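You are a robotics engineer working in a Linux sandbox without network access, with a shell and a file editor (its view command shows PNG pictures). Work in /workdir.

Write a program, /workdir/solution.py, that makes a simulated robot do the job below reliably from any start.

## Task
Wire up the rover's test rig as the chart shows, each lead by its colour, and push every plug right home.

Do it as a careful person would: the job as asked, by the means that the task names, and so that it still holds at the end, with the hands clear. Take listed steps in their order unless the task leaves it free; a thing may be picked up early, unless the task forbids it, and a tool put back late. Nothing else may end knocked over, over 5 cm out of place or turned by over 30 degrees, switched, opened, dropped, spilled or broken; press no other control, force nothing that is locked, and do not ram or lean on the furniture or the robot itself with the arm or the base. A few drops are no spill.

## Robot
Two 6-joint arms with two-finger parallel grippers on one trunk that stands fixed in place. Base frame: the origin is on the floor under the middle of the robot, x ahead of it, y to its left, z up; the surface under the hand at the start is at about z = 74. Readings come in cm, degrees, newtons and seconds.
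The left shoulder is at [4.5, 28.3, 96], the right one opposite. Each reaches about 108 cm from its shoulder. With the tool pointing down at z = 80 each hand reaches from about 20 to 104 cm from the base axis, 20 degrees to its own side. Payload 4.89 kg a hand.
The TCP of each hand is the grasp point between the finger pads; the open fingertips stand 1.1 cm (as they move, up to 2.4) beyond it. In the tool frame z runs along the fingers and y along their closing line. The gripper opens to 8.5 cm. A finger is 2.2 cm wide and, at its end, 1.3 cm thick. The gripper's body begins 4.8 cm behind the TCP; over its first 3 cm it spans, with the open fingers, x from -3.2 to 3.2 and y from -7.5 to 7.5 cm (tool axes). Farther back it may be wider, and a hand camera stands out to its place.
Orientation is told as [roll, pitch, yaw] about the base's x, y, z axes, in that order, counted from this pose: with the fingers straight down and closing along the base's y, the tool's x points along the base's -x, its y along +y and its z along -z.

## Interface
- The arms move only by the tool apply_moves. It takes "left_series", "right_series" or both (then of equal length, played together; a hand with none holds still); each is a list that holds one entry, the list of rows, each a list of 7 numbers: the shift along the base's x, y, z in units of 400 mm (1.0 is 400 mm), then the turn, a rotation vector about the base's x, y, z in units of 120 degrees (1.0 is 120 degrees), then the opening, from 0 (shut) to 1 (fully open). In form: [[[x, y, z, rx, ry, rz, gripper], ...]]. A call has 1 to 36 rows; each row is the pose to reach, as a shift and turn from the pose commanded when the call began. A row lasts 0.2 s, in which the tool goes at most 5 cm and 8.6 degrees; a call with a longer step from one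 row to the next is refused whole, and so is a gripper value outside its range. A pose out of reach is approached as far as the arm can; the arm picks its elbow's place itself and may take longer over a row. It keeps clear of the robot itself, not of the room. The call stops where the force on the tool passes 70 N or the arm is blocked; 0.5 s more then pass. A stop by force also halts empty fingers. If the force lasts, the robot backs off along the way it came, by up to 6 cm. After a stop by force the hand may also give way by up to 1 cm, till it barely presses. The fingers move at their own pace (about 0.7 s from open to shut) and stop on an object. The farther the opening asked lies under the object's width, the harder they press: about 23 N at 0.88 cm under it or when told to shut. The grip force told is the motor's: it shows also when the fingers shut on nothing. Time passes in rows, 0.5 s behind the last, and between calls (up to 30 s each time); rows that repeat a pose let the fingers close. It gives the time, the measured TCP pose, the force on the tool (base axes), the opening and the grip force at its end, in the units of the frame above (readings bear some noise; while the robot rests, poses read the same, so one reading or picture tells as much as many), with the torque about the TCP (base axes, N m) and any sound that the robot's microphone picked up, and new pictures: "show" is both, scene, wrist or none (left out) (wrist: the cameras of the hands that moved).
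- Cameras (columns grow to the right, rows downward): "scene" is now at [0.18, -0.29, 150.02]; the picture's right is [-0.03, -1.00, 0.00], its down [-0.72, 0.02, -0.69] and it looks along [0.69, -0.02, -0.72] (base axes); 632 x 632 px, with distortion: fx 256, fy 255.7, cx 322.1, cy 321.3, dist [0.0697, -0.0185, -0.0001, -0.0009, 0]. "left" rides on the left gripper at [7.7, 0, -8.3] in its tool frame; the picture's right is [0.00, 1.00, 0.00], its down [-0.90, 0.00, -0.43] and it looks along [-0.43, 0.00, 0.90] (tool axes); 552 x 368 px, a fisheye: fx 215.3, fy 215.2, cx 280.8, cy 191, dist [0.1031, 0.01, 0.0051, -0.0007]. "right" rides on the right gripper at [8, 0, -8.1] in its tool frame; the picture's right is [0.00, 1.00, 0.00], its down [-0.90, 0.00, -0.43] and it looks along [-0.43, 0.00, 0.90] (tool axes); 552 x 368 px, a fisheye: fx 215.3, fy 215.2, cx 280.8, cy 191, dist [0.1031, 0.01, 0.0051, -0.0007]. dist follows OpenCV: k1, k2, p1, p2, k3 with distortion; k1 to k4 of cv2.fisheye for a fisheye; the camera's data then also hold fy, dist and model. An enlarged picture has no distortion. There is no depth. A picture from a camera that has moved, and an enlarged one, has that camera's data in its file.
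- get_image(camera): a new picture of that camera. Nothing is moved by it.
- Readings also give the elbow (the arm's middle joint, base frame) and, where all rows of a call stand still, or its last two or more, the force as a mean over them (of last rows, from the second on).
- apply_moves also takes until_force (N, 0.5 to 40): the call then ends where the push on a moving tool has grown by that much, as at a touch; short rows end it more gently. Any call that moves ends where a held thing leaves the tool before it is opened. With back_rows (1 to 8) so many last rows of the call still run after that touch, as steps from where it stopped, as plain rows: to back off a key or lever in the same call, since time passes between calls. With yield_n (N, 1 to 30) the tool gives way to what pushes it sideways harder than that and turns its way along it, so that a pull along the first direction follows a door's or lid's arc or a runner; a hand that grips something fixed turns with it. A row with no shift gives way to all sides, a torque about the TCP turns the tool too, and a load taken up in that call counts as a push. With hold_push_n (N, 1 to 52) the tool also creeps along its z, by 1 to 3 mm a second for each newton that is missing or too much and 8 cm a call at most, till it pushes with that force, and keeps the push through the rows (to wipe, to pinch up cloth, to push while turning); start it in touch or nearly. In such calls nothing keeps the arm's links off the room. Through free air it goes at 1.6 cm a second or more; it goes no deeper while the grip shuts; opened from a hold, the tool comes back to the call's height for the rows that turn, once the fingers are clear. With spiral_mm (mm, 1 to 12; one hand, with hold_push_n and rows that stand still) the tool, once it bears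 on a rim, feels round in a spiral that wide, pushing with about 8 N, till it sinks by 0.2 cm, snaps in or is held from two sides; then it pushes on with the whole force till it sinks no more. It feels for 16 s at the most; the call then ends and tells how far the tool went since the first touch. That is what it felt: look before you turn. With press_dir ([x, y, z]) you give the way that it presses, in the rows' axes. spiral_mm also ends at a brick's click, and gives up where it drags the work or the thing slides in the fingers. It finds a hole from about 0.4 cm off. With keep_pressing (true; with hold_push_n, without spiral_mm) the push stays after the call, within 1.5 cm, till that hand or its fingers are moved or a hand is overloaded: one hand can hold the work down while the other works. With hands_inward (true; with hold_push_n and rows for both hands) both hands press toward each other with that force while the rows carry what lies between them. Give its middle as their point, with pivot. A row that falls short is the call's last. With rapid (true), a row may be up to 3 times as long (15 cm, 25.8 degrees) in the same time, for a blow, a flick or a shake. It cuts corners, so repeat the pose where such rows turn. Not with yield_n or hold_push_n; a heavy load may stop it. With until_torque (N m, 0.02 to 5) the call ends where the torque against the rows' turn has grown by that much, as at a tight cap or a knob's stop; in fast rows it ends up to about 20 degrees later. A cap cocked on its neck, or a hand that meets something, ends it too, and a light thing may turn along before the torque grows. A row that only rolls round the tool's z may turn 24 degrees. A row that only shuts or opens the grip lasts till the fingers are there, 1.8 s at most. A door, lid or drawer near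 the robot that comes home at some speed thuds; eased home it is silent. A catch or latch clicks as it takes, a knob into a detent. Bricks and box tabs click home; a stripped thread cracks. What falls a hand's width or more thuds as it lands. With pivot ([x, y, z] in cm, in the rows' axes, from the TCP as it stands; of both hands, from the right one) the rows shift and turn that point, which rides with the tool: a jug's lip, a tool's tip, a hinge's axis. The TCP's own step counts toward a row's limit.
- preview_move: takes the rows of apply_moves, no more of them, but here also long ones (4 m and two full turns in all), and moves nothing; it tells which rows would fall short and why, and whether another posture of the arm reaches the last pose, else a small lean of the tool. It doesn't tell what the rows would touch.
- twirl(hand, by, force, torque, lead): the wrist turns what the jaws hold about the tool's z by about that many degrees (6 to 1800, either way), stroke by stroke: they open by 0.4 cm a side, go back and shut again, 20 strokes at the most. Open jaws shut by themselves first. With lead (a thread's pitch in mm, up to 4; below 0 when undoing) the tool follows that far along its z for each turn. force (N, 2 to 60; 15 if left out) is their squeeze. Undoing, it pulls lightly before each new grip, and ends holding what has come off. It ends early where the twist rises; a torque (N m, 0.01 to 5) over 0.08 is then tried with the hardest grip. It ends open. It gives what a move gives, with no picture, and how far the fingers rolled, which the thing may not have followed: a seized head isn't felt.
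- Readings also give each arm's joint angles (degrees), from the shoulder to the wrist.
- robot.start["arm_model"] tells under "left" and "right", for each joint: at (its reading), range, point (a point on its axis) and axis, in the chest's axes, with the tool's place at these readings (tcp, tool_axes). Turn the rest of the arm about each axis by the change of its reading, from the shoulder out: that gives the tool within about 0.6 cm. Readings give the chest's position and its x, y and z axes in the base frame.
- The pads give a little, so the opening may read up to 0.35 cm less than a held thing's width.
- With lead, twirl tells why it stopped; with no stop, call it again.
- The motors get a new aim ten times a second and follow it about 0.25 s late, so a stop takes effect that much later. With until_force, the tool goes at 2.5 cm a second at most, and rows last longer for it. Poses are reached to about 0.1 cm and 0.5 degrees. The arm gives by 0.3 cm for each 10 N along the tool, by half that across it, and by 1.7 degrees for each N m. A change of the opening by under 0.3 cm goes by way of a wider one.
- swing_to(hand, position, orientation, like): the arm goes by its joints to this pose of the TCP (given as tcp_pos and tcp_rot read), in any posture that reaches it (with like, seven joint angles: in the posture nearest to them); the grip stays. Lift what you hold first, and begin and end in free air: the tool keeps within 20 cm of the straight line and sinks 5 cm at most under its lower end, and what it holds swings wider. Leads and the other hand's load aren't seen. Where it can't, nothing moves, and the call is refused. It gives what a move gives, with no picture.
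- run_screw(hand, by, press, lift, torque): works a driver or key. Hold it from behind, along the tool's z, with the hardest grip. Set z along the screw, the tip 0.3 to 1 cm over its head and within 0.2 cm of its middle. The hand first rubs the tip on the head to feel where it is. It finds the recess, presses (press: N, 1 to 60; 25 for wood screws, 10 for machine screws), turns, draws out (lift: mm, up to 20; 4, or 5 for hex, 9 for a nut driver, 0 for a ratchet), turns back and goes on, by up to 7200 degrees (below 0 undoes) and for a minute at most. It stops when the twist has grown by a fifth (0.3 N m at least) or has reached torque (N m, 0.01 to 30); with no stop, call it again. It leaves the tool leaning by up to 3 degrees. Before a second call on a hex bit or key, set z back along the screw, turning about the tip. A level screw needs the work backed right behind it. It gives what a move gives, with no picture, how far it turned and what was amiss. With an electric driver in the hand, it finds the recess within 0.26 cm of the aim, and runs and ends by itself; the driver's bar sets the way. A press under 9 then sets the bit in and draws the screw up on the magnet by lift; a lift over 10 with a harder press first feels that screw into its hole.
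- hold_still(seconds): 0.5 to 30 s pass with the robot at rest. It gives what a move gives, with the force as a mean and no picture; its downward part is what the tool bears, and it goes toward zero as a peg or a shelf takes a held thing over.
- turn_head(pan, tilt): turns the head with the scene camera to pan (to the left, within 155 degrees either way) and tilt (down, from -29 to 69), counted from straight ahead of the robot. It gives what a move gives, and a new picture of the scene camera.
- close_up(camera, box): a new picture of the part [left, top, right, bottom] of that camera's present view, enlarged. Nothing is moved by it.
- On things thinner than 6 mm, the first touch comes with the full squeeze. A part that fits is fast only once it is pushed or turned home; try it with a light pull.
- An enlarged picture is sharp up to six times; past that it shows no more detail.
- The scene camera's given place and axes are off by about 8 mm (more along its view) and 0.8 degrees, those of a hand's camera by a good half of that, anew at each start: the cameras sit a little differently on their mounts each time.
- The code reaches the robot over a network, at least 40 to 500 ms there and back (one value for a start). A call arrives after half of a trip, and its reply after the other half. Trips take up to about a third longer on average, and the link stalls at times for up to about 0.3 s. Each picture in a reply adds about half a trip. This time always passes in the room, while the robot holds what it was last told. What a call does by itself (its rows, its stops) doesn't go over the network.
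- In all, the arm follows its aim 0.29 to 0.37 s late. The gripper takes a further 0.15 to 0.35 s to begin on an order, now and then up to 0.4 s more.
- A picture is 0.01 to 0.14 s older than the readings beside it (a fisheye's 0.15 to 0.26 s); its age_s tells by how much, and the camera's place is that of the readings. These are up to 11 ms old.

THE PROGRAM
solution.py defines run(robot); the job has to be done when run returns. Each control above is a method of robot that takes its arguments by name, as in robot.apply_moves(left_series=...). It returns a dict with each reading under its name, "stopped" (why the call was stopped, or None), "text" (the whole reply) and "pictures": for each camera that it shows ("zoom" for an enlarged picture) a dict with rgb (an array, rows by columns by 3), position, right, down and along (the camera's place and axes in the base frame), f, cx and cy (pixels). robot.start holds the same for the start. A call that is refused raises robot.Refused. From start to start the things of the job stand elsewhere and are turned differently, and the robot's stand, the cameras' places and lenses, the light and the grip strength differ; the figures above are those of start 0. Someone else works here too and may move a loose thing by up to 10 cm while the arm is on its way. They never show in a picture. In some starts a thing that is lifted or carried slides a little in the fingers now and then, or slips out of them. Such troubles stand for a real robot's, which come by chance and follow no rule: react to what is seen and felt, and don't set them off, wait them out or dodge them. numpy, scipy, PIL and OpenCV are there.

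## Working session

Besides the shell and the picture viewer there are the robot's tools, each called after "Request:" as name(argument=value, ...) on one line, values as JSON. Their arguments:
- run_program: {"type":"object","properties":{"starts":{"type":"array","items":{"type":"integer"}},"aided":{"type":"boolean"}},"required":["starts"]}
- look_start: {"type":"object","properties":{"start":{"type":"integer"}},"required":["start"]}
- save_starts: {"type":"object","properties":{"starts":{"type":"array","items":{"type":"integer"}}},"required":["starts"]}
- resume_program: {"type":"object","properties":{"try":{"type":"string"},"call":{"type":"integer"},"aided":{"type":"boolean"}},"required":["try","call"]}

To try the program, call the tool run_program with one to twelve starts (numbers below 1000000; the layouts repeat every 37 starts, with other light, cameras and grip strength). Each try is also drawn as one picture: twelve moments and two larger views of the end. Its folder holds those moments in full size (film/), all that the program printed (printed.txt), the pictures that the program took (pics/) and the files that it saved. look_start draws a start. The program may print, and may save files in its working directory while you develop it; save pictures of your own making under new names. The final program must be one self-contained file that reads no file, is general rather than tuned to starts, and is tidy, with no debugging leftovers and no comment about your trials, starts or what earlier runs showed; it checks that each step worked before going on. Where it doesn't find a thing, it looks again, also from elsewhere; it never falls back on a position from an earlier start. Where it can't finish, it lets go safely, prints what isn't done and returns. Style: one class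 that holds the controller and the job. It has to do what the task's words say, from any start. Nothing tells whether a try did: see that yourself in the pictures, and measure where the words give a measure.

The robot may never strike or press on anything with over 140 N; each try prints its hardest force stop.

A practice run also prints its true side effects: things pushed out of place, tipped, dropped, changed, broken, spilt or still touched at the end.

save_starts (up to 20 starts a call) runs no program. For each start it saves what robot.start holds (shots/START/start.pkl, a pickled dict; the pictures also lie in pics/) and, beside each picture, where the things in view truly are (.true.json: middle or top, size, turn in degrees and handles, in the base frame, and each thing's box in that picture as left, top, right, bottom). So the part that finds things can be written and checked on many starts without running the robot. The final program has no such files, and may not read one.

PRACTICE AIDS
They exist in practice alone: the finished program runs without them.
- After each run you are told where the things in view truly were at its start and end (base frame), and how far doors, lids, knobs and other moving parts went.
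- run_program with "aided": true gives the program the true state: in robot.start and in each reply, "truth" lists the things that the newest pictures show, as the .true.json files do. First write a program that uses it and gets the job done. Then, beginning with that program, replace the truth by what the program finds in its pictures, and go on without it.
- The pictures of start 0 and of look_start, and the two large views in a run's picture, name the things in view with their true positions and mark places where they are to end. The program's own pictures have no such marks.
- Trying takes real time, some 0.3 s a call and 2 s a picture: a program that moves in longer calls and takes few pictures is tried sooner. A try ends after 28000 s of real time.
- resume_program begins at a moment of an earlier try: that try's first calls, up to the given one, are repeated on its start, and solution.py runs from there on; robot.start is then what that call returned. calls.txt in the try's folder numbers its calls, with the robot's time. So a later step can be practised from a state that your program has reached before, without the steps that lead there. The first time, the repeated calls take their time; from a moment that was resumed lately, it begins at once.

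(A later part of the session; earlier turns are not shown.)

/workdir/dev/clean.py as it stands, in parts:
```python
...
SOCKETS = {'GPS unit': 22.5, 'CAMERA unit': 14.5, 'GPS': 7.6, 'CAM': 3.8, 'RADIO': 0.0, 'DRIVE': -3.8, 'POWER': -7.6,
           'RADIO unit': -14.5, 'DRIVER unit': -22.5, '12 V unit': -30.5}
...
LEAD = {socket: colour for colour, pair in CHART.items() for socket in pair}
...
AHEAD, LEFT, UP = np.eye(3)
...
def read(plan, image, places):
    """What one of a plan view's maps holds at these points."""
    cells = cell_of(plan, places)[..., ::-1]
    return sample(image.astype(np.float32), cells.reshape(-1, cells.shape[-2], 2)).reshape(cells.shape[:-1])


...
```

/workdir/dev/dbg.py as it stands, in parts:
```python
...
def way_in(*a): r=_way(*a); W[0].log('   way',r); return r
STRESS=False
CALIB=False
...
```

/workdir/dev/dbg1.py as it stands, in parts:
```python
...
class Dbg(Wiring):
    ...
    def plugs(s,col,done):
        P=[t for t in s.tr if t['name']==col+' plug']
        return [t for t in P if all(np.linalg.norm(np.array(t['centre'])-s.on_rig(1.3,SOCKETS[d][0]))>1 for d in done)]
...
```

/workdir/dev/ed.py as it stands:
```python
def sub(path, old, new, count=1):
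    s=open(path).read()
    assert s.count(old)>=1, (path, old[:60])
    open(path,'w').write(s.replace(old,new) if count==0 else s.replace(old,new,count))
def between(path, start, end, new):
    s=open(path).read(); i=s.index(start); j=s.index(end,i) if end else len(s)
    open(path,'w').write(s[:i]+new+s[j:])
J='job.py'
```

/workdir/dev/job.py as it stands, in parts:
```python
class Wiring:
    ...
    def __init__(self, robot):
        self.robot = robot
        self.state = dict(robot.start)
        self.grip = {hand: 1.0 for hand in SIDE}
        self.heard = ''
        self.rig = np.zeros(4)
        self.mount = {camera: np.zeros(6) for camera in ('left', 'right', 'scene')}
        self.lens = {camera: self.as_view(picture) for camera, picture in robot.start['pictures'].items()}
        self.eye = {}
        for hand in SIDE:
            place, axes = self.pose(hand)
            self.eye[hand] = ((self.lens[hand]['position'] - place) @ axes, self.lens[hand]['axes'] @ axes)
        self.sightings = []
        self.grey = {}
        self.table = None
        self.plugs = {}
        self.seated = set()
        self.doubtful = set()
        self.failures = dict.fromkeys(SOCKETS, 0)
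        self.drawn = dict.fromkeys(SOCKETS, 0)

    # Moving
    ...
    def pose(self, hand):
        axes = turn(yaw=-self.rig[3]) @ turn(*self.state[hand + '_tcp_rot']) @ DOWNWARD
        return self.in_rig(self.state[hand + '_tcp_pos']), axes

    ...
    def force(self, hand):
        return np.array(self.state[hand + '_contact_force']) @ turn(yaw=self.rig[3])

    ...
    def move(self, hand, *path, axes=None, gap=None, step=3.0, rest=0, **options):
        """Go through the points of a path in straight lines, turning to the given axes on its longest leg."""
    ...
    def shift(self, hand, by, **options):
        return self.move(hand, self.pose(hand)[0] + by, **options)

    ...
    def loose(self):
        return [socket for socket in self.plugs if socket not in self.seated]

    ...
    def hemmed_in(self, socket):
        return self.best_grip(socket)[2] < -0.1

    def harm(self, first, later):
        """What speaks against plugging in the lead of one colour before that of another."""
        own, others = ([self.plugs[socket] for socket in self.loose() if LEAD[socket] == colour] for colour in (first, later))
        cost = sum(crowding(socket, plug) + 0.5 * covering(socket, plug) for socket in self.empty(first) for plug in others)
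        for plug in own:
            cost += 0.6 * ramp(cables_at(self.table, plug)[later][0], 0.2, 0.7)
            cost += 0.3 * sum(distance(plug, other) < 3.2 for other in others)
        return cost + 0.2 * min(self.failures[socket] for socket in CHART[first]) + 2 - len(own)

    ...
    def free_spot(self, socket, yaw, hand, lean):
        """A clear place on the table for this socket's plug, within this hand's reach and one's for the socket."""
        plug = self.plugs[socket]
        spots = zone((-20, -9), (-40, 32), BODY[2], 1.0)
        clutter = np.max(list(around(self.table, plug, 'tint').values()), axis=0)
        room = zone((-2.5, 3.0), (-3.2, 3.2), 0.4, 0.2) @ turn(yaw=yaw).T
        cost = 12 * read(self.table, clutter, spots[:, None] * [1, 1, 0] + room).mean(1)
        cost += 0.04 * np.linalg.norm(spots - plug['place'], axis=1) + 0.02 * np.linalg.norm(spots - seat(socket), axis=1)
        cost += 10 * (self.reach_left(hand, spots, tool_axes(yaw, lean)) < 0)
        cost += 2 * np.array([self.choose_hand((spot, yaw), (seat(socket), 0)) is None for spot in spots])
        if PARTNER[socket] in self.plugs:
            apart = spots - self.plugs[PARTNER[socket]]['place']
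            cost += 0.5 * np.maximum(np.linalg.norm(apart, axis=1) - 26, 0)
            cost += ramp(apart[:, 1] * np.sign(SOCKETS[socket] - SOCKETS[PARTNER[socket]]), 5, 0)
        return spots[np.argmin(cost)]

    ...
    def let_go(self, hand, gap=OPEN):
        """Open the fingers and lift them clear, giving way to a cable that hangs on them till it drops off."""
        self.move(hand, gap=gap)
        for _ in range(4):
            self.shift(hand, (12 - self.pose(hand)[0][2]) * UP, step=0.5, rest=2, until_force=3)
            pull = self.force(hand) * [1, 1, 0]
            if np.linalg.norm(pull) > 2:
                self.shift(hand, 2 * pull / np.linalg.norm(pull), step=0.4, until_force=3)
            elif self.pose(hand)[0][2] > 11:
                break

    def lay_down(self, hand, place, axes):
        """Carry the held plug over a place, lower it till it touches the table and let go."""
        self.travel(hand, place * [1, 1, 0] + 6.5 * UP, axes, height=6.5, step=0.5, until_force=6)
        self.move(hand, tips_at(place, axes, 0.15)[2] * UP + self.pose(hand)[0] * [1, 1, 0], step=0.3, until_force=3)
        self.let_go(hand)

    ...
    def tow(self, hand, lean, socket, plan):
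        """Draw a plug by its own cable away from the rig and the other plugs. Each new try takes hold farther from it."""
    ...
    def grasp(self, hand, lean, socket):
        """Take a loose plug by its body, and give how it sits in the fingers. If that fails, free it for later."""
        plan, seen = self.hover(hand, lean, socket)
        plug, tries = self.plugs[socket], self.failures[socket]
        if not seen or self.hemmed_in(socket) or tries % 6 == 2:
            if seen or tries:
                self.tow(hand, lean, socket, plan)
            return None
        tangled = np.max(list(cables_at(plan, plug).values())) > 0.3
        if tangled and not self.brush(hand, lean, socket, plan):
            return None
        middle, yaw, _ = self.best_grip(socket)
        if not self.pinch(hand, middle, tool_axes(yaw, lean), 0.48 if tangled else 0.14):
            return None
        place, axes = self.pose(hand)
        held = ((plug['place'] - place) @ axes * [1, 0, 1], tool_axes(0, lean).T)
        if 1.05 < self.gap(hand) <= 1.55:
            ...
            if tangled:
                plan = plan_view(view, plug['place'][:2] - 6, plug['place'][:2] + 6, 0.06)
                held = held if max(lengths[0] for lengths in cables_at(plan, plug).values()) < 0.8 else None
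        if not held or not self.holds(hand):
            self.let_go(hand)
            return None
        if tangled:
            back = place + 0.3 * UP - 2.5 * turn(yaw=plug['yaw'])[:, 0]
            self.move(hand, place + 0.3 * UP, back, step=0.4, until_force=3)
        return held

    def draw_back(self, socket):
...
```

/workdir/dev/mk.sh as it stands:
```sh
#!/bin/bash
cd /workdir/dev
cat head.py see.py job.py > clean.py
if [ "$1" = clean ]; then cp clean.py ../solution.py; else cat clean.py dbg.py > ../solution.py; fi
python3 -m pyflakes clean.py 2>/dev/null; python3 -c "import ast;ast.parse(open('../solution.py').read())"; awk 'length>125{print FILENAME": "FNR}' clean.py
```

View /workdir/dev/o.png

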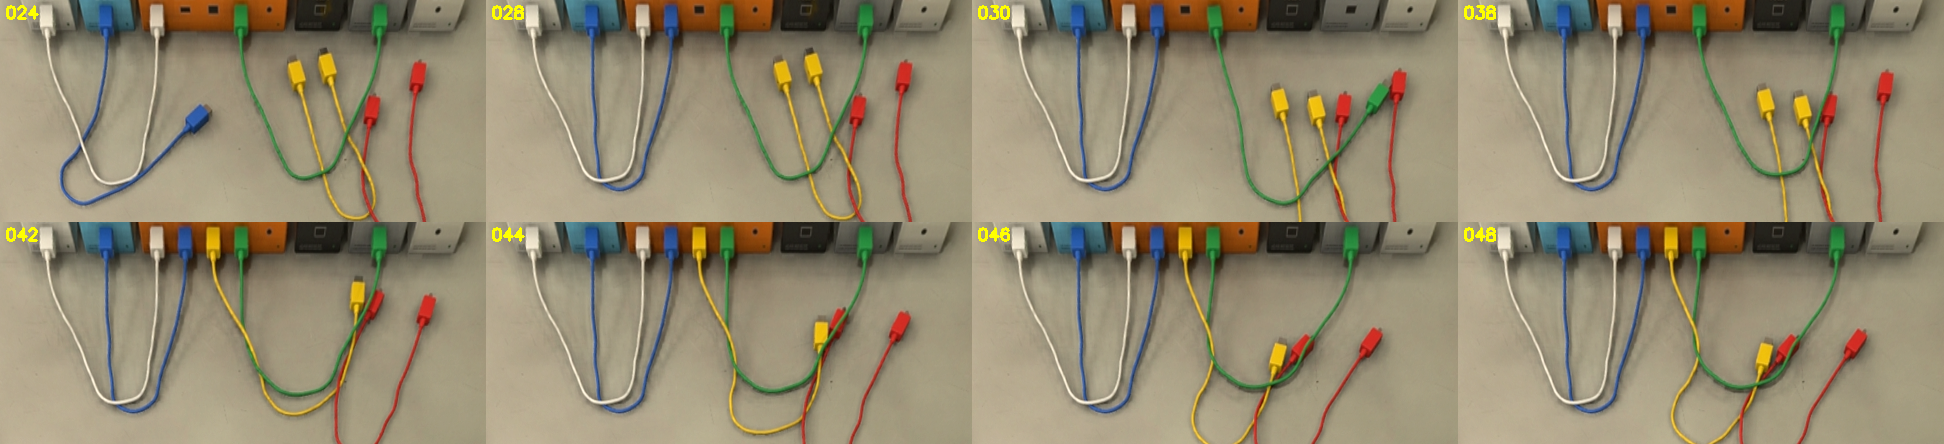

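```bash
cd /workdir/runs; cat 01[2-7]_start*/log.txt | grep -o "stopped in row [0-9]* ([a-z ]*): .\{0,60\}" | sed 's/.*): //' | sort | uniq -c | sort -rn | head; cat 01[2-7]_start*/log.txt | grep -o "heard:.*" | sort | uniq -c; grep -c "slid\|left the" 01[2-7]_start*/log.txt | grep -v ":0"; grep -l "hover lost" 01[4-7]_start*/log.txt; cd ../dev;  for s in 4 8 12 16 18 3 6; do echo == $s; python3 acts.py 017_start$s | sed -e 's/ s0\.[0-9]*//; s/risk://; s/grip \[/g[/; s/<F8.[0-9]* STOP> //' | grep -v "pT1.[78][0-9] HOME$" | cut -c1-190; done
```

```text
    826 the force on the tool changed by as much as was asked; the c
     13 it sank and bears again, or is held from two sides; the comm
      3 the force on the tool passed its limit at 70 N (the readings
      2 the held thing left the tool; the commanded pose is now the 
      1 the force on the tool passed its limit at 77 N (the readings
     45 heard: pop
    460 heard: snap
012_start12/log.txt:1
015_start13/log.txt:1
014_start12/log.txt
014_start7/log.txt
015_start4/log.txt
== 4
1 DRAW_BACK CAM hov{} g[-0.12 -0. 0. ] 5.69 2.19 TOW pT0.32 tow=None
3 DRAW_BACK CAMERA unit hov{} g[-0.12 0. 0. ] 1.03 3.66 TOW pT0.25 tow=None
39 DRAW_BACK 12 V unit hov{} g[-0.12 -0. 0. ] 18.25 1.58 TOW pT0.27 tow=None
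49
== 8
10 DRAW_BACK CAMERA unit hov{} g[-0.12 -0. 0. ] -18.83 1.98 TOW pT0.23 tow=None
16 (GPS) w[-7.12 5.25] y-27 {0.00 room:3.81} hov{} g[-0.12 -0. 0. ] -26.03 4.02 pT1.79 <F6.70 STOP> HOME
29 DRAW_BACK RADIO unit hov{yellow:[0. 0.28] green:[0. 0.39]} hem g[-0.9 0. 0. ] -11.01 -0.27 TOW pT0.21 tow=None
40 (POWER) r[-8.12 -28. ] y-15 {0.00 room:2.08} hov{} g[-0.12 -0. 0. ] -15.86 2.02 pT1.81 <F6.29 STOP> HOME
48
== 12
43
== 16
1 DRAW_BACK DRIVE hov{} g[-0.12 0. 0. ] -15.40 2.00 TOW pT0.28 tow=None
11 DRAW_BACK CAM hov{} g[-0.12 -0. 0. ] -3.49 2.15 TOW pT0.25 tow=None
13 (GPS unit) w[-10.38 13.62] y-3 {0.00 room:2.14} hov{} g[-0.12 0. 0. ] -5.10 1.98 pT1.78 <F6.80 STOP> HOME
17 (GPS) w[-10.62 7.88] y-24 {0.00 room:7.48} hov{} g[-0.12 0. 0. ] -24.65 7.46 pT1.81 <F6.50 STOP> HOME
25 (RADIO unit) y[-12.25 -19. ] y-21 {0.00 room:4.98} hov{green:[0.15 2.3 ]} g[-0.12 0. 0. ] -20.04 4.88 way [ 0. -1.25 0. ] brush=T pF2.59
41 DRAW_BACK CAMERA unit hov{} g[-0.12 0. 0. ] -5.54 1.91 TOW pT0.29 tow=None
52
== 18
1 DRAW_BACK CAM hov{} g[-0.12 0. 0. ] 0.26 2.21 TOW pT0.27 tow=None
3 DRAW_BACK CAMERA unit hov{} g[-0.12 -0. 0. ] -0.09 2.70 TOW pT0.29 tow=None
14 DRAW_BACK DRIVE hov{} g[-0.12 -0. 0. ] -1.44 1.98 TOW pT0.33 tow=None
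16 DRAW_BACK POWER hov{} g[-0.12 -0. 0. ] 9.99 1.72 TOW pT0.29 tow=None
22 (DRIVE) g[-9.5 -1. ] y42 {0.00 room:5.46} hov{} g[-0.12 0. 0. ] 43.17 5.51 pT1.80 <F6.10 STOP> HOME
35 DRAW_BACK 12 V unit hov{} g[-0.12 0. 0. ] 9.67 2.29 TOW pT0.28 tow=None
55
== 3
9 DRAW_BACK CAMERA unit hov{} g[-0.12 0. 0. ] -2.59 1.74 TOW pT0.23 tow=None
45
== 6
1 DRAW_BACK RADIO unit hov{} g[-0.12 0. 0. ] 5.45 2.03 TOW pT0.26 tow=None
11 DRAW_BACK CAMERA unit hov{} g[-0.12 0. 0. ] -20.76 1.90 TOW pT0.28 tow=None
38 DRAW_BACK 12 V unit hov{} g[-0.12 -0. 0. ] 1.95 1.93 TOW pT0.24 tow=None
48
```

```bash
cd /workdir/dev; python3 - <<'EOF'
exec(open('ed.py').read())
between(J,"        for _ in range(4):\n            self.shift(hand, (12 -","    def lay_down(",'''        for _ in range(5):
            risen = self.shift(hand, (18 - self.pose(hand)[0][2]) * UP, step=0.5, rest=2, until_force=3)
            place, pull = self.pose(hand)[0], self.force(hand) * [1, 1, 0]
            if np.linalg.norm(pull) > 2 or (not risen and place[2] > 7):
                pull += AHEAD * (place[0] < -7)
                self.shift(hand, 2 * pull / max(np.linalg.norm(pull), 1), step=0.4, until_force=3)
            elif risen:
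                break

''')
sub(J,"        self.drawn = dict.fromkeys(SOCKETS, 0)\n","        self.misses = dict.fromkeys(SOCKETS, 0)\n        self.drawn = dict.fromkeys(SOCKETS, 0)\n")
sub(J,"""        plug, tries = self.plugs[socket], self.failures[socket]
        if not seen or self.hemmed_in(socket) or tries % 6 == 2:
            if seen or tries:
                self.tow(hand, lean, socket, plan)
            return None
""","""        plug = self.plugs[socket]
        self.misses[socket] += 1
        if not seen or self.hemmed_in(socket) or self.misses[socket] > 2:
            if seen or self.misses[socket] > 1:
                self.misses[socket] = 0
                self.tow(hand, lean, socket, plan)
            return None
""")
sub(J,"""            self.move(hand, place + 0.3 * UP, back, step=0.4, until_force=3)
        return held""","""            self.move(hand, place + 0.3 * UP, back, step=0.4, until_force=3)
        self.misses[socket] = 0
        return held""")
sub(J,"""        own, others = ([self.plugs[socket] for socket in self.loose() if LEAD[socket] == colour] for colour in (first, later))
""","""        own, others = ([self.plugs[name] for name in self.loose() if LEAD[name] == colour] for colour in (first, later))
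""")
sub('dbg.py',"STRESS=False","STRESS=True")
EOF
./mk.sh
```

```text
(no output)
```

Request:
run_program(starts=[41,45,49,51,53,54,55,40,44,46,50,43], aided=true)

```text
start 41: the program ran to its end; ended at 1042 s after 494 calls; force stops 0; side effects: none; picture: runs/018_start41/film.png
truly, at the start (base frame, cm): white lead middle [58.2, 8.3, 74.4]; white plug middle [68.2, 15.9, 74.6], turned -69.0 degrees; white plug middle [70.8, 11.0, 74.6], turned -67.0 degrees; blue lead middle [62.2, 27.9, 74.3]; blue plug middle [74.4, 31.9, 74.6], turned -84.0 degrees; blue plug middle [74.9, 26.3, 74.6], turned -84.0 degrees; yellow lead middle [58.0, -14.8, 74.3]; yellow plug middle [69.3, -8.6, 74.6], turned -74.0 degrees; yellow plug middle [70.9, -14.0, 74.6], turned -74.0 degrees; green lead middle [56.7, 3.3, 74.4]; green plug middle [69.6, 3.0, 74.6], turned -102.0 degrees; green plug middle [68.3, -2.5, 74.6], turned -105.0 degrees; red lead middle [62.3, -28.7, 74.3]; red plug middle [73.2, -22.1, 74.6], turned -72.0 degrees; red plug middle [75.0, -27.4, 74.6], turned -72.0 degrees
truly, at the end (base frame, cm): white lead middle [68.0, 17.2, 75.5]; white plug middle [77.9, 29.0, 76.8], turned -90.0 degrees; white plug middle [77.9, 14.0, 76.8], turned -87.0 degrees; blue lead middle [65.7, 15.9, 75.4]; blue plug middle [77.9, 21.0, 76.8], turned -90.0 degrees; blue plug middle [77.9, 10.3, 76.8], turned -91.0 degrees; yellow lead middle [66.8, -3.1, 75.2]; yellow plug middle [78.1, 6.5, 76.8], turned -90.0 degrees; yellow plug middle [78.1, -8.0, 76.8], turned -89.0 degrees; green lead middle [68.7, -2.0, 75.6]; green plug middle [78.1, 2.7, 76.8], turned -91.0 degrees; green plug middle [78.1, -15.9, 76.8], turned -92.0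 degrees; red lead middle [67.5, -10.2, 75.4]; red plug middle [77.9, -1.1, 76.7], turned -91.0 degrees; red plug middle [78.0, -24.0, 76.8], turned -91.0 degrees
All ten plugs are home.
t=1042 {'GPS unit': 1, 'GPS': 5, 'DRIVE': 1}

start 45: the program ran to its end; ended at 814 s after 444 calls; force stops 0; side effects: none; picture: runs/018_start45/film.png
truly, at the start (base frame, cm): white lead middle [60.3, 21.9, 74.3]; white plug middle [73.1, 22.1, 74.6], turned -101.0 degrees; white plug middle [72.0, 16.6, 74.6], turned -101.0 degrees; blue lead middle [60.9, 33.6, 74.3]; blue plug middle [73.6, 32.1, 74.6], turned -109.0 degrees; blue plug middle [71.8, 26.8, 74.6], turned -109.0 degrees; yellow lead middle [62.0, 2.3, 74.3]; yellow plug middle [74.5, -1.1, 74.6], turned -118.0 degrees; yellow plug middle [71.9, -6.1, 74.6], turned -118.0 degrees; green lead middle [59.2, 10.7, 74.3]; green plug middle [72.2, 10.3, 74.6], turned -104.0 degrees; green plug middle [70.8, 4.9, 74.6], turned -104.0 degrees; red lead middle [58.3, -15.6, 74.3]; red plug middle [71.1, -16.4, 74.6], turned -106.0 degrees; red plug middle [69.5, -21.8, 74.6], turned -106.0 degrees
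truly, at the end (base frame, cm): white lead middle [66.0, 25.9, 75.3]; white plug middle [77.9, 34.0, 76.8], turned -90.0 degrees; white plug middle [77.9, 19.1, 76.8], turned -90.0 degrees; blue lead middle [65.8, 20.2, 75.1]; blue plug middle [77.9, 26.0, 76.7], turned -90.0 degrees; blue plug middle [77.9, 15.3, 76.8], turned -90.0 degrees; yellow lead middle [66.9, 0.6, 75.4]; yellow plug middle [77.8, 11.6, 76.8], turned -91.0 degrees; yellow plug middle [78.1, -3.0, 76.8], turned -90.0 degrees; green lead middle [66.4, -1.2, 75.4]; green plug middle [78.1, 7.7, 76.8], turned -90.0 degrees; green plug middle [78.1, -11.0, 76.8], turned -90.0 degrees; red lead middle [67.4, -5.4, 75.7]; red plug middle [77.9, 3.9, 76.9], turned -89.0 degrees; red plug middle [78.0, -19.0, 76.8], turned -90.0 degrees
All ten plugs are home.
t=814 {'GPS unit': 2, 'DRIVE': 4}

start 49: the program ran to its end; ended at 674 s after 360 calls; force stops 0; side effects: none; picture: runs/018_start49/film.png
truly, at the start (base frame, cm): white lead middle [57.0, -2.4, 74.3]; white plug middle [66.4, 6.5, 74.6], turned -59.0 degrees; white plug middle [68.8, 1.5, 74.6], turned -61.0 degrees; blue lead middle [54.5, 19.7, 74.3]; blue plug middle [67.2, 20.2, 74.6], turned -100.0 degrees; blue plug middle [66.2, 14.6, 74.6], turned -100.0 degrees; yellow lead middle [56.8, -23.6, 74.4]; yellow plug middle [67.1, -15.8, 74.6], turned -68.0 degrees; yellow plug middle [69.3, -20.8, 74.6], turned -70.0 degrees; green lead middle [60.1, -9.5, 74.4]; green plug middle [72.0, -4.0, 74.6], turned -73.0 degrees; green plug middle [72.8, -9.5, 74.6], turned -80.0 degrees; red lead middle [56.3, -27.5, 74.5]; red plug middle [69.1, -28.4, 74.6], turned -106.0 degrees; red plug middle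 [67.3, -33.8, 74.6], turned -102.0 degrees
truly, at the end (base frame, cm): white lead middle [65.9, 11.3, 75.4]; white plug middle [77.9, 19.0, 76.8], turned -90.0 degrees; white plug middle [77.9, 4.1, 76.7], turned -90.0 degrees; blue lead middle [65.8, 6.7, 75.2]; blue plug middle [77.9, 11.1, 76.8], turned -91.0 degrees; blue plug middle [77.9, 0.4, 76.8], turned -91.0 degrees; yellow lead middle [66.8, -13.8, 75.2]; yellow plug middle [78.1, -3.5, 76.8], turned -88.0 degrees; yellow plug middle [78.2, -17.9, 76.8], turned -90.0 degrees; green lead middle [66.4, -15.8, 75.5]; green plug middle [78.1, -7.3, 76.8], turned -90.0 degrees; green plug middle [78.1, -25.9, 76.9], turned -91.0 degrees; red lead middle [67.2, -23.8, 75.2]; red plug middle [78.0, -11.1, 76.8], turned -90.0 degrees; red plug middle [78.0, -34.0, 76.8], turned -90.0 degrees
All ten plugs are home.
t=673 {'RADIO unit': 1}

start 51: the program ran to its end; ended at 697 s after 337 calls; force stops 0; side effects: none; picture: runs/018_start51/film.png
truly, at the start (base frame, cm): white lead middle [64.7, 19.7, 74.3]; white plug middle [77.3, 21.7, 74.6], turned -94.0 degrees; white plug middle [76.9, 16.1, 74.6], turned -94.0 degrees; blue lead middle [66.5, 36.8, 74.3]; blue plug middle [78.6, 32.8, 74.6], turned -121.0 degrees; blue plug middle [75.7, 28.0, 74.6], turned -121.0 degrees; yellow lead middle [63.0, -7.1, 74.3]; yellow plug middle [74.2, -0.7, 74.6], turned -73.0 degrees; yellow plug middle [75.9, -6.0, 74.6], turned -73.0 degrees; green lead middle [68.4, 4.7, 74.3]; green plug middle [80.4, 9.5, 74.6], turned -81.0 degrees; green plug middle [81.3, 4.0, 74.6], turned -81.0 degrees; red lead middle [70.6, -23.6, 74.3]; red plug middle [81.8, -17.5, 74.6], turned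 -74.0 degrees; red plug middle [83.4, -22.8, 74.6], turned -74.0 degrees
truly, at the end (base frame, cm): white lead middle [76.0, 25.6, 75.6]; white plug middle [87.9, 34.0, 76.9], turned -89.0 degrees; white plug middle [87.9, 19.1, 76.8], turned -90.0 degrees; blue lead middle [76.2, 23.1, 75.3]; blue plug middle [87.9, 26.0, 76.8], turned -90.0 degrees; blue plug middle [87.9, 15.3, 76.8], turned -90.0 degrees; yellow lead middle [76.3, 2.5, 75.4]; yellow plug middle [88.1, 11.5, 76.8], turned -91.0 degrees; yellow plug middle [88.1, -3.0, 76.8], turned -89.0 degrees; green lead middle [76.5, -0.5, 75.5]; green plug middle [88.1, 7.7, 76.8], turned -90.0 degrees; green plug middle [88.1, -11.0, 76.8], turned -90.0 degrees; red lead middle [77.1, -8.6, 75.4]; red plug middle [88.0, 3.9, 76.8], turned -89.0 degrees; red plug middle [87.9, -19.0, 76.8], turned -90.0 degrees
All ten plugs are home.
t=696 {}

start 53: the program ran to its end; ended at 975 s after 484 calls; force stops 0; side effects: none; picture: runs/018_start53/film.png
truly, at the start (base frame, cm): white lead middle [61.2, 8.2, 74.3]; white plug middle [73.9, 10.0, 74.6], turned -94.0 degrees; white plug middle [73.4, 4.4, 74.6], turned -94.0 degrees; blue lead middle [67.2, 22.7, 74.3]; blue plug middle [79.8, 24.7, 74.6], turned -94.0 degrees; blue plug middle [79.4, 19.1, 74.6], turned -94.0 degrees; yellow lead middle [59.4, -18.8, 74.3]; yellow plug middle [72.1, -16.6, 74.6], turned -93.0 degrees; yellow plug middle [71.8, -22.2, 74.6], turned -93.0 degrees; green lead middle [66.6, -0.1, 74.3]; green plug middle [79.5, -0.8, 74.6], turned -105.0 degrees; green plug middle [78.0, -6.2, 74.6], turned -106.0 degrees; red lead middle [64.7, -39.9, 74.3]; red plug middle [75.1, -32.5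, 74.6], turned -67.0 degrees; red plug middle [77.3, -37.7, 74.6], turned -67.0 degrees
truly, at the end (base frame, cm): white lead middle [71.1, 10.7, 75.4]; white plug middle [82.9, 19.0, 76.8], turned -90.0 degrees; white plug middle [82.9, 4.1, 76.8], turned -90.0 degrees; blue lead middle [71.3, 8.3, 75.4]; blue plug middle [82.9, 11.1, 76.8], turned -92.0 degrees; blue plug middle [82.9, 0.3, 76.8], turned -90.0 degrees; yellow lead middle [71.3, -12.2, 75.3]; yellow plug middle [83.1, -3.6, 76.7], turned -87.0 degrees; yellow plug middle [83.1, -18.0, 76.8], turned -90.0 degrees; green lead middle [71.3, -15.8, 75.4]; green plug middle [83.1, -7.3, 76.9], turned -90.0 degrees; green plug middle [83.1, -26.0, 76.8], turned -90.0 degrees; red lead middle [78.3, -16.5, 76.2]; red plug middle [82.9, -11.0, 76.7], turned -92.0 degrees; red plug middle [82.9, -33.9, 76.8], turned -93.0 degrees
All ten plugs are home.
t=974 {'GPS unit': 1, 'GPS': 10, 'DRIVE': 1, 'DRIVER unit': 1}

start 54: the program ran to its end; ended at 1107 s after 516 calls; force stops 0; side effects: none; picture: runs/018_start54/film.png
truly, at the start (base frame, cm): white lead middle [59.7, 13.1, 74.3]; white plug middle [71.1, 18.9, 74.6], turned -76.0 degrees; white plug middle [72.5, 13.5, 74.6], turned -76.0 degrees; blue lead middle [62.7, 33.1, 74.3]; blue plug middle [75.3, 34.7, 74.6], turned -96.0 degrees; blue plug middle [74.8, 29.1, 74.6], turned -96.0 degrees; yellow lead middle [56.1, -8.5, 74.4]; yellow plug middle [68.7, -5.6, 74.6], turned -87.0 degrees; yellow plug middle [68.7, -11.0, 74.7], turned -92.0 degrees; green lead middle [62.1, 0.0, 74.3]; green plug middle [72.5, 7.7, 74.6], turned -66.0 degrees; green plug middle [74.8, 2.6, 74.6], turned -66.0 degrees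; red lead middle [60.8, -15.5, 74.4]; red plug middle [73.3, -15.5, 74.6], turned -100.0 degrees; red plug middle [72.5, -21.1, 74.6], turned -101.0 degrees
truly, at the end (base frame, cm): white lead middle [65.9, 21.1, 75.6]; white plug middle [77.9, 28.9, 76.9], turned -87.0 degrees; white plug middle [77.9, 14.1, 76.8], turned -90.0 degrees; blue lead middle [65.8, 16.7, 75.2]; blue plug middle [77.9, 21.0, 76.8], turned -90.0 degrees; blue plug middle [77.9, 10.3, 76.8], turned -92.0 degrees; yellow lead middle [66.4, -3.2, 75.3]; yellow plug middle [78.1, 6.5, 76.8], turned -90.0 degrees; yellow plug middle [78.1, -8.0, 76.8], turned -90.0 degrees; green lead middle [66.4, -5.7, 75.5]; green plug middle [78.1, 2.7, 76.8], turned -90.0 degrees; green plug middle [78.1, -16.0, 76.8], turned -90.0 degrees; red lead middle [67.1, -13.4, 75.3]; red plug middle [77.9, -1.1, 76.7], turned -91.0 degrees; red plug middle [78.0, -24.0, 76.8], turned -91.0 degrees
All ten plugs are home.
t=1106 {'RADIO': 4, 'DRIVE': 2, 'RADIO unit': 5}

start 55: the program ran to its end; ended at 763 s after 362 calls; force stops 0; side effects: none; picture: runs/018_start55/film.png
truly, at the start (base frame, cm): white lead middle [54.1, 16.2, 74.3]; white plug middle [66.4, 19.5, 74.6], turned -88.0 degrees; white plug middle [66.6, 13.9, 74.6], turned -88.0 degrees; blue lead middle [55.9, 33.8, 74.3]; blue plug middle [68.3, 36.6, 74.6], turned -90.0 degrees; blue plug middle [68.3, 31.0, 74.6], turned -90.0 degrees; yellow lead middle [52.8, -9.2, 74.3]; yellow plug middle [64.2, -3.3, 74.6], turned -75.0 degrees; yellow plug middle [65.7, -8.7, 74.6], turned -75.0 degrees; green lead middle [56.6, 6.7, 74.3]; green plug middle [69.3, 9.1, 74.6], turned -91.0 degrees; green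 plug middle [69.1, 3.5, 74.6], turned -91.0 degrees; red lead middle [57.1, -18.4, 74.3]; red plug middle [68.9, -13.5, 74.6], turned -80.0 degrees; red plug middle [69.9, -19.0, 74.6], turned -80.0 degrees
truly, at the end (base frame, cm): white lead middle [61.3, 24.5, 75.4]; white plug middle [72.9, 34.0, 76.8], turned -90.0 degrees; white plug middle [72.9, 19.1, 76.8], turned -90.0 degrees; blue lead middle [60.8, 21.8, 75.2]; blue plug middle [72.9, 26.0, 76.8], turned -90.0 degrees; blue plug middle [72.9, 15.3, 76.8], turned -90.0 degrees; yellow lead middle [62.2, 0.6, 75.4]; yellow plug middle [73.0, 11.5, 76.8], turned -90.0 degrees; yellow plug middle [73.1, -3.0, 76.8], turned -89.0 degrees; green lead middle [61.4, -1.4, 75.4]; green plug middle [73.1, 7.7, 76.8], turned -90.0 degrees; green plug middle [73.1, -11.0, 76.8], turned -91.0 degrees; red lead middle [62.4, -5.6, 75.6]; red plug middle [73.0, 3.9, 76.8], turned -90.0 degrees; red plug middle [73.0, -19.0, 76.8], turned -91.0 degrees
All ten plugs are home.
t=762 {'DRIVER unit': 1}

start 40: the program ran to its end; ended at 741 s after 404 calls; force stops 0; side effects: none; picture: runs/018_start40/film.png
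truly, at the start (base frame, cm): white lead middle [59.9, 9.5, 74.4]; white plug middle [72.3, 7.0, 74.6], turned -111.0 degrees; white plug middle [70.3, 1.9, 74.6], turned -113.0 degrees; blue lead middle [59.4, 17.3, 74.4]; blue plug middle [72.0, 19.6, 74.6], turned -91.0 degrees; blue plug middle [71.6, 14.2, 74.6], turned -95.0 degrees; yellow lead middle [55.3, -21.8, 74.3]; yellow plug middle [66.5, -15.0, 74.6], turned -75.0 degrees; yellow plug middle [68.0, -20.7, 74.7], turned -71.0 degrees; green lead middle [57.3, -3.2, 74.3]; green plug middle [70.2, -2.9, 74.6], turned -101.0 degrees; green plug middle [69.1, -8.4, 74.6], turned -101.0 degrees; red lead middle [60.5, -26.6, 74.4]; red plug middle [72.2, -31.9, 74.6], turned -121.0 degrees; red plug middle [68.7, -36.3, 74.6], turned -126.0 degrees
truly, at the end (base frame, cm): white lead middle [66.0, 11.8, 75.3]; white plug middle [77.9, 19.0, 76.8], turned -90.0 degrees; white plug middle [77.9, 4.1, 76.8], turned -90.0 degrees; blue lead middle [65.7, 6.3, 75.3]; blue plug middle [77.9, 11.0, 76.8], turned -90.0 degrees; blue plug middle [77.9, 0.3, 76.8], turned -91.0 degrees; yellow lead middle [66.6, -13.5, 75.3]; yellow plug middle [78.1, -3.6, 76.8], turned -88.0 degrees; yellow plug middle [78.1, -18.0, 76.8], turned -90.0 degrees; green lead middle [66.4, -15.6, 75.5]; green plug middle [78.1, -7.3, 76.8], turned -90.0 degrees; green plug middle [78.1, -26.0, 76.8], turned -91.0 degrees; red lead middle [66.9, -23.2, 75.2]; red plug middle [77.9, -11.2, 76.7], turned -87.0 degrees; red plug middle [78.0, -34.0, 76.8], turned -91.0 degrees
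All ten plugs are home.
t=741 {'RADIO unit': 3}

start 44: the program ran to its end; ended at 885 s after 448 calls; force stops 0; side effects: none; picture: runs/018_start44/film.png
truly, at the start (base frame, cm): white lead middle [71.2, 21.1, 74.3]; white plug middle [83.9, 20.9, 74.6], turned -103.0 degrees; white plug middle [82.6, 15.5, 74.6], turned -103.0 degrees; blue lead middle [63.0, 25.7, 74.4]; blue plug middle [75.8, 25.7, 74.6], turned -103.0 degrees; blue plug middle [74.5, 20.2, 74.6], turned -104.0 degrees; yellow lead middle [63.0, -8.5, 74.3]; yellow plug middle [75.6, -2.3, 74.6], turned -67.0 degrees; yellow plug middle [73.4, -5.7, 74.6], turned -52.0 degrees; green lead middle [72.6, 3.3, 74.3]; green plug middle [84.4, 2.9, 74.6], turned -89.0 degrees; green plug middle [84.5, -2.7, 74.6], turned -89.0 degrees; red lead middle [72.1, -15.8, 74.3]; red plug middle [84.8, -14.1, 74.6], turned -95.0 degrees; red plug middle [84.1, -19.5, 74.6], turned -100.0 degrees
truly, at the end (base frame, cm): white lead middle [76.0, 27.1, 75.2]; white plug middle [87.9, 34.0, 76.8], turned -90.0 degrees; white plug middle [87.9, 19.1, 76.8], turned -91.0 degrees; blue lead middle [76.0, 18.4, 75.1]; blue plug middle [87.9, 26.0, 76.8], turned -90.0 degrees; blue plug middle [87.8, 15.2, 76.8], turned -86.0 degrees; yellow lead middle [75.9, 4.2, 75.3]; yellow plug middle [88.1, 11.4, 76.8], turned -87.0 degrees; yellow plug middle [88.1, -3.0, 76.8], turned -89.0 degrees; green lead middle [76.9, 0.5, 75.4]; green plug middle [88.1, 7.7, 76.8], turned -90.0 degrees; green plug middle [88.1, -11.0, 76.8], turned -90.0 degrees; red lead middle [76.8, -7.5, 75.4]; red plug middle [88.0, 3.9, 76.8], turned -89.0 degrees; red plug middle [88.0, -19.0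, 76.8], turned -91.0 degrees
All ten plugs are home.
t=884 {'GPS unit': 3, 'RADIO': 1, 'DRIVE': 3}

start 46: the program ran to its end; ended at 728 s after 374 calls; force stops 0; side effects: none; picture: runs/018_start46/film.png
truly, at the start (base frame, cm): white lead middle [61.4, 18.9, 74.4]; white plug middle [73.9, 15.0, 74.6], turned -118.0 degrees; white plug middle [70.4, 10.4, 74.6], turned -117.0 degrees; blue lead middle [57.4, 23.4, 74.3]; blue plug middle [69.8, 26.8, 74.6], turned -87.0 degrees; blue plug middle [69.9, 21.8, 74.7], turned -85.0 degrees; yellow lead middle [66.7, -8.3, 74.3]; yellow plug middle [79.0, -4.4, 74.6], turned -85.0 degrees; yellow plug middle [79.5, -10.0, 74.6], turned -85.0 degrees; green lead middle [66.0, 4.2, 74.3]; green plug middle [78.2, 9.5, 74.6], turned -89.0 degrees; green plug middle [78.3, 3.9, 74.6], turned -89.0 degrees; red lead middle [57.2, -24.8, 74.3]; red plug middle [69.0, -19.8, 74.6], turned -80.0 degrees; red plug middle [70.0, -25.3, 74.6], turned -80.0 degrees
truly, at the end (base frame, cm): white lead middle [70.9, 21.7, 75.5]; white plug middle [82.9, 29.0, 76.8], turned -90.0 degrees; white plug middle [82.9, 14.1, 76.9], turned -90.0 degrees; blue lead middle [70.7, 16.3, 75.2]; blue plug middle [82.9, 21.0, 76.8], turned -90.0 degrees; blue plug middle [82.9, 10.4, 76.8], turned -92.0 degrees; yellow lead middle [71.6, -3.7, 75.1]; yellow plug middle [83.1, 6.4, 76.8], turned -88.0 degrees; yellow plug middle [83.1, -8.0, 76.8], turned -90.0 degrees; green lead middle [71.5, -6.5, 75.5]; green plug middle [83.1, 2.7, 76.8], turned -90.0 degrees; green plug middle [83.1, -15.9, 76.9], turned -91.0 degrees; red lead middle [78.1, -6.4, 76.4]; red plug middle [82.9, -0.9, 76.8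], turned -94.0 degrees; red plug middle [82.8, -23.8, 76.8], turned -95.0 degrees
All ten plugs are home.
t=728 {'RADIO': 1, 'DRIVER unit': 1}

start 50: the program ran to its end; ended at 975 s after 419 calls; force stops 0; side effects: none; picture: runs/018_start50/film.png
truly, at the start (base frame, cm): white lead middle [62.9, 10.7, 74.3]; white plug middle [75.6, 13.4, 74.6], turned -97.0 degrees; white plug middle [74.9, 7.8, 74.6], turned -97.0 degrees; blue lead middle [53.9, 10.2, 74.2]; blue plug middle [65.7, 15.0, 74.6], turned -80.0 degrees; blue plug middle [66.6, 9.5, 74.6], turned -80.0 degrees; yellow lead middle [66.9, -15.9, 74.4]; yellow plug middle [77.8, -10.0, 74.6], turned -75.0 degrees; yellow plug middle [79.9, -14.0, 74.6], turned -74.0 degrees; green lead middle [64.7, -0.8, 74.3]; green plug middle [77.6, 0.9, 74.6], turned -95.0 degrees; green plug middle [77.1, -4.7, 74.6], turned -95.0 degrees; red lead middle [66.3, -21.5, 74.3]; red plug middle [79.1, -21.6, 74.6], turned -102.0 degrees; red plug middle [77.8, -27.0, 74.6], turned -103.0 degrees
truly, at the end (base frame, cm): white lead middle [71.0, 16.1, 75.3]; white plug middle [82.9, 24.0, 76.8], turned -90.0 degrees; white plug middle [82.9, 9.1, 76.8], turned -90.0 degrees; blue lead middle [70.7, 10.4, 75.2]; blue plug middle [82.9, 16.0, 76.8], turned -90.0 degrees; blue plug middle [82.9, 5.3, 76.7], turned -90.0 degrees; yellow lead middle [74.9, -10.2, 75.9]; yellow plug middle [83.0, 1.3, 76.8], turned -85.0 degrees; yellow plug middle [83.1, -12.9, 76.8], turned -92.0 degrees; green lead middle [71.3, -11.6, 75.6]; green plug middle [83.1, -2.3, 76.8], turned -90.0 degrees; green plug middle [83.1, -21.0, 76.8], turned -90.0 degrees; red lead middle [74.0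, -17.9, 75.7]; red plug middle [83.0, -6.1, 76.8], turned -89.0 degrees; red plug middle [83.0, -29.0, 76.8], turned -90.0 degrees
All ten plugs are home.
t=975 {'GPS': 1, 'RADIO unit': 2}

start 43: the program ran to its end; ended at 700 s after 344 calls; force stops 0; side effects: none; picture: runs/018_start43/film.png
truly, at the start (base frame, cm): white lead middle [56.6, 2.1, 74.3]; white plug middle [69.2, 3.6, 74.6], turned -96.0 degrees; white plug middle [68.6, -1.9, 74.6], turned -96.0 degrees; blue lead middle [55.0, 16.1, 74.3]; blue plug middle [67.7, 14.4, 74.6], turned -110.0 degrees; blue plug middle [65.8, 9.2, 74.6], turned -110.0 degrees; yellow lead middle [54.3, -26.0, 74.3]; yellow plug middle [66.6, -22.1, 74.6], turned -85.0 degrees; yellow plug middle [67.1, -27.7, 74.6], turned -85.0 degrees; green lead middle [56.7, -10.1, 74.3]; green plug middle [69.0, -6.1, 74.6], turned -84.0 degrees; green plug middle [69.6, -11.6, 74.6], turned -84.0 degrees; red lead middle [57.2, -40.1, 74.3]; red plug middle [69.5, -36.9, 74.6], turned -88.0 degrees; red plug middle [69.7, -42.5, 74.6], turned -88.0 degrees
truly, at the end (base frame, cm): white lead middle [61.0, 6.4, 75.3]; white plug middle [72.9, 14.0, 76.8], turned -90.0 degrees; white plug middle [72.9, -0.9, 76.8], turned -90.0 degrees; blue lead middle [60.8, 1.6, 75.1]; blue plug middle [72.9, 6.0, 76.7], turned -90.0 degrees; blue plug middle [72.9, -4.6, 76.8], turned -91.0 degrees; yellow lead middle [61.4, -18.4, 75.4]; yellow plug middle [73.1, -8.6, 76.8], turned -87.0 degrees; yellow plug middle [73.1, -23.0, 76.8], turned -90.0 degrees; green lead middle [61.4, -20.7, 75.5]; green plug middle [73.1, -12.3, 76.9], turned -90.0 degrees; green plug middle [73.1, -31.0, 76.8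], turned -90.0 degrees; red lead middle [61.9, -27.2, 75.2]; red plug middle [73.0, -16.1, 76.8], turned -90.0 degrees; red plug middle [73.0, -39.0, 76.8], turned -90.0 degrees
All ten plugs are home.
t=700 {'GPS unit': 2, 'DRIVE': 1}
```

```bash
cd /workdir/dev; python3 acts.py 018_start45 | sed -e 's/ s0\.[0-9]*//; s/risk://; s/grip \[/g[/; s/<F8.[0-9]* STOP> //' | cut -c1-230; grep -n "pop\|INSPECT RADIO$" ../runs/018_start45/log.txt | cut -c1-200; awk '/INSPECT RADIO$/,/inspect ->/' ../runs/018_start45/log.txt | cut -c1-200; tail -1 ../runs/018_start45/log.txt
```

```text
1 (POWER) r[-8.38 -27.88] y-15 {0.00 room:2.12} hov{white:[0. 0.1]} g[-0.12 -0. 0. ] -16.65 2.07 pT1.81 HOME
5 (12 V unit) r[-9.62 -33.25] y-48 {0.00 room:5.36} hov{} g[-0.12 0. 0. ] -47.11 5.49 pT1.82 HOME
9 (CAM) b[-7.5 15.38] y-18 {0.23 room:0.64} hov{white:[0. 0.15]} g[-0.12 0. 0. ] -19.30 0.53 pT1.79 HOME
13 (CAMERA unit) b[-5.25 20.62] y15 {0.00 room:2.68} hov{} g[-0.12 -0. 0. ] 14.55 2.79 pT1.79 HOME
17 (RADIO) y[-4.88 -12.5 ] y-24 {0.02 room:1.47} hov{} g[-0.12 0. 0. ] -27.67 1.41 pT1.82 HOME
21 (RADIO unit) y[-7.5 -17.5] y-24 {0.00 room:4.36} hov{} g[-0.12 -0. 0. ] -26.05 4.33 pT1.80 HOME
25 (GPS) w[-7.38 5.25] y-12 {2.23 room:1.39} hov{blue:[0. 4.92]} g[-0.12 0. 0. ] -11.19 1.41 way [0. 0.75 0. ] brush=T pT1.81 HOME
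30 (GPS unit) w[-5.75 10.88] y-21 {0.00 room:0.60} hov{white:[0. 1.61]} g[-0.12 -0. 0. ] -23.77 0.73 way [0. 0. 0.] brush=T pF2.61
33 (GPS unit) w[-3.62 11.5 ] y-15 {0.00 room:-0.21} hov lost TOW pT0.21 tow=None
35 (GPS unit) w[-6.75 16.25] y21 {0.00 room:0.51} hov{blue:[0. 5.31]} g[-0.5 0. 0. ] 21.17 0.23 way [0.25 0.5 0. ] brush=T pT1.79 HOME
40 (DRIVER unit) g[-8.62 -6.5 ] y-12 {2.83 room:2.14} hov{red:[0. 4.53]} g[-0.12 -0. 0. ] -14.76 2.11 way [ 0. -0.5 0. ] brush=T pT1.81 HOME
45 (DRIVE) g[-5.75 0. ] y36 {0.00 room:0.07} hov{yellow:[3.03 0.43]} g[-0.9 0. 0. ] 29.93 0.36 way [0. 2. 0.] brush=T pF2.62
48 (DRIVE) g[-5.5 -0.25] y30 {0.00 room:0.03} hov{yellow:[0. 6.11]} g[-0.9 -0. 0. ] 30.67 0.18 way [0.25 1.5 0. ] brush=T pF2.64
51 (DRIVE) g[-5.5 -0.25] y30 {0.00 room:0.03} hov{yellow:[0. 6.25]} g[-0.9 0. 0. ] 30.72 0.16 TOW pT0.33 tow=None
53 (DRIVE) g[-11.62 -7.88] y12 {0.00 room:4.92} hov{red:[0.17 4.71] yellow:[2.66 0.05]} g[-0.12 0. 0. ] 12.00 4.97 way [ 1.25 -2.25 0. ] brush=T pT0.00
56 (DRIVE) g[-6.25 -3.75] y21 {0.00 room:1.09} hov{red:[0. 0.63] yellow:[3.25 1.75]} g[-0.12 0. 0. ] 19.77 1.06 way [ 1.25 -2. 0. ] brush=T pT1.79 HOME
61
324: 788 c429 INSPECT RADIO
 788 c429 INSPECT RADIO
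 791 c431    pic 66 inspect
 791 c431      fit_plug fit0.93 [-0.23  0.04 -0.01 -0.    1.59 -1.38]
 791 c431   inspect -> True
 814 c444 END {GPS unit:2 CAMERA unit:0 GPS:0 CAM:0 RADIO:0 DRIVE:4 POWER:0 RADIO unit:0 DRIVER unit:0 12 V unit:0} ((w [-1.43 22.49  2.85] 0 89) (w [-1.46  7.59  2.85] 0 90) (b [-1.45 14.49  2.75] 0 92) (b [-1.47  3.79  2.85] 0 91) (y [-1.78  0.09  2.85] -1 89) (y [ -1.51 -14.51   2.85] 0 90) (g [-1.49 -3.81  2.85] 0 89) (g [ -1.53 -22.51   2.85] 0 90) (r [-1.55 -7.61  2.95] 1 87) (r [ -1.49 -30.51   2.85] 0 90))
```

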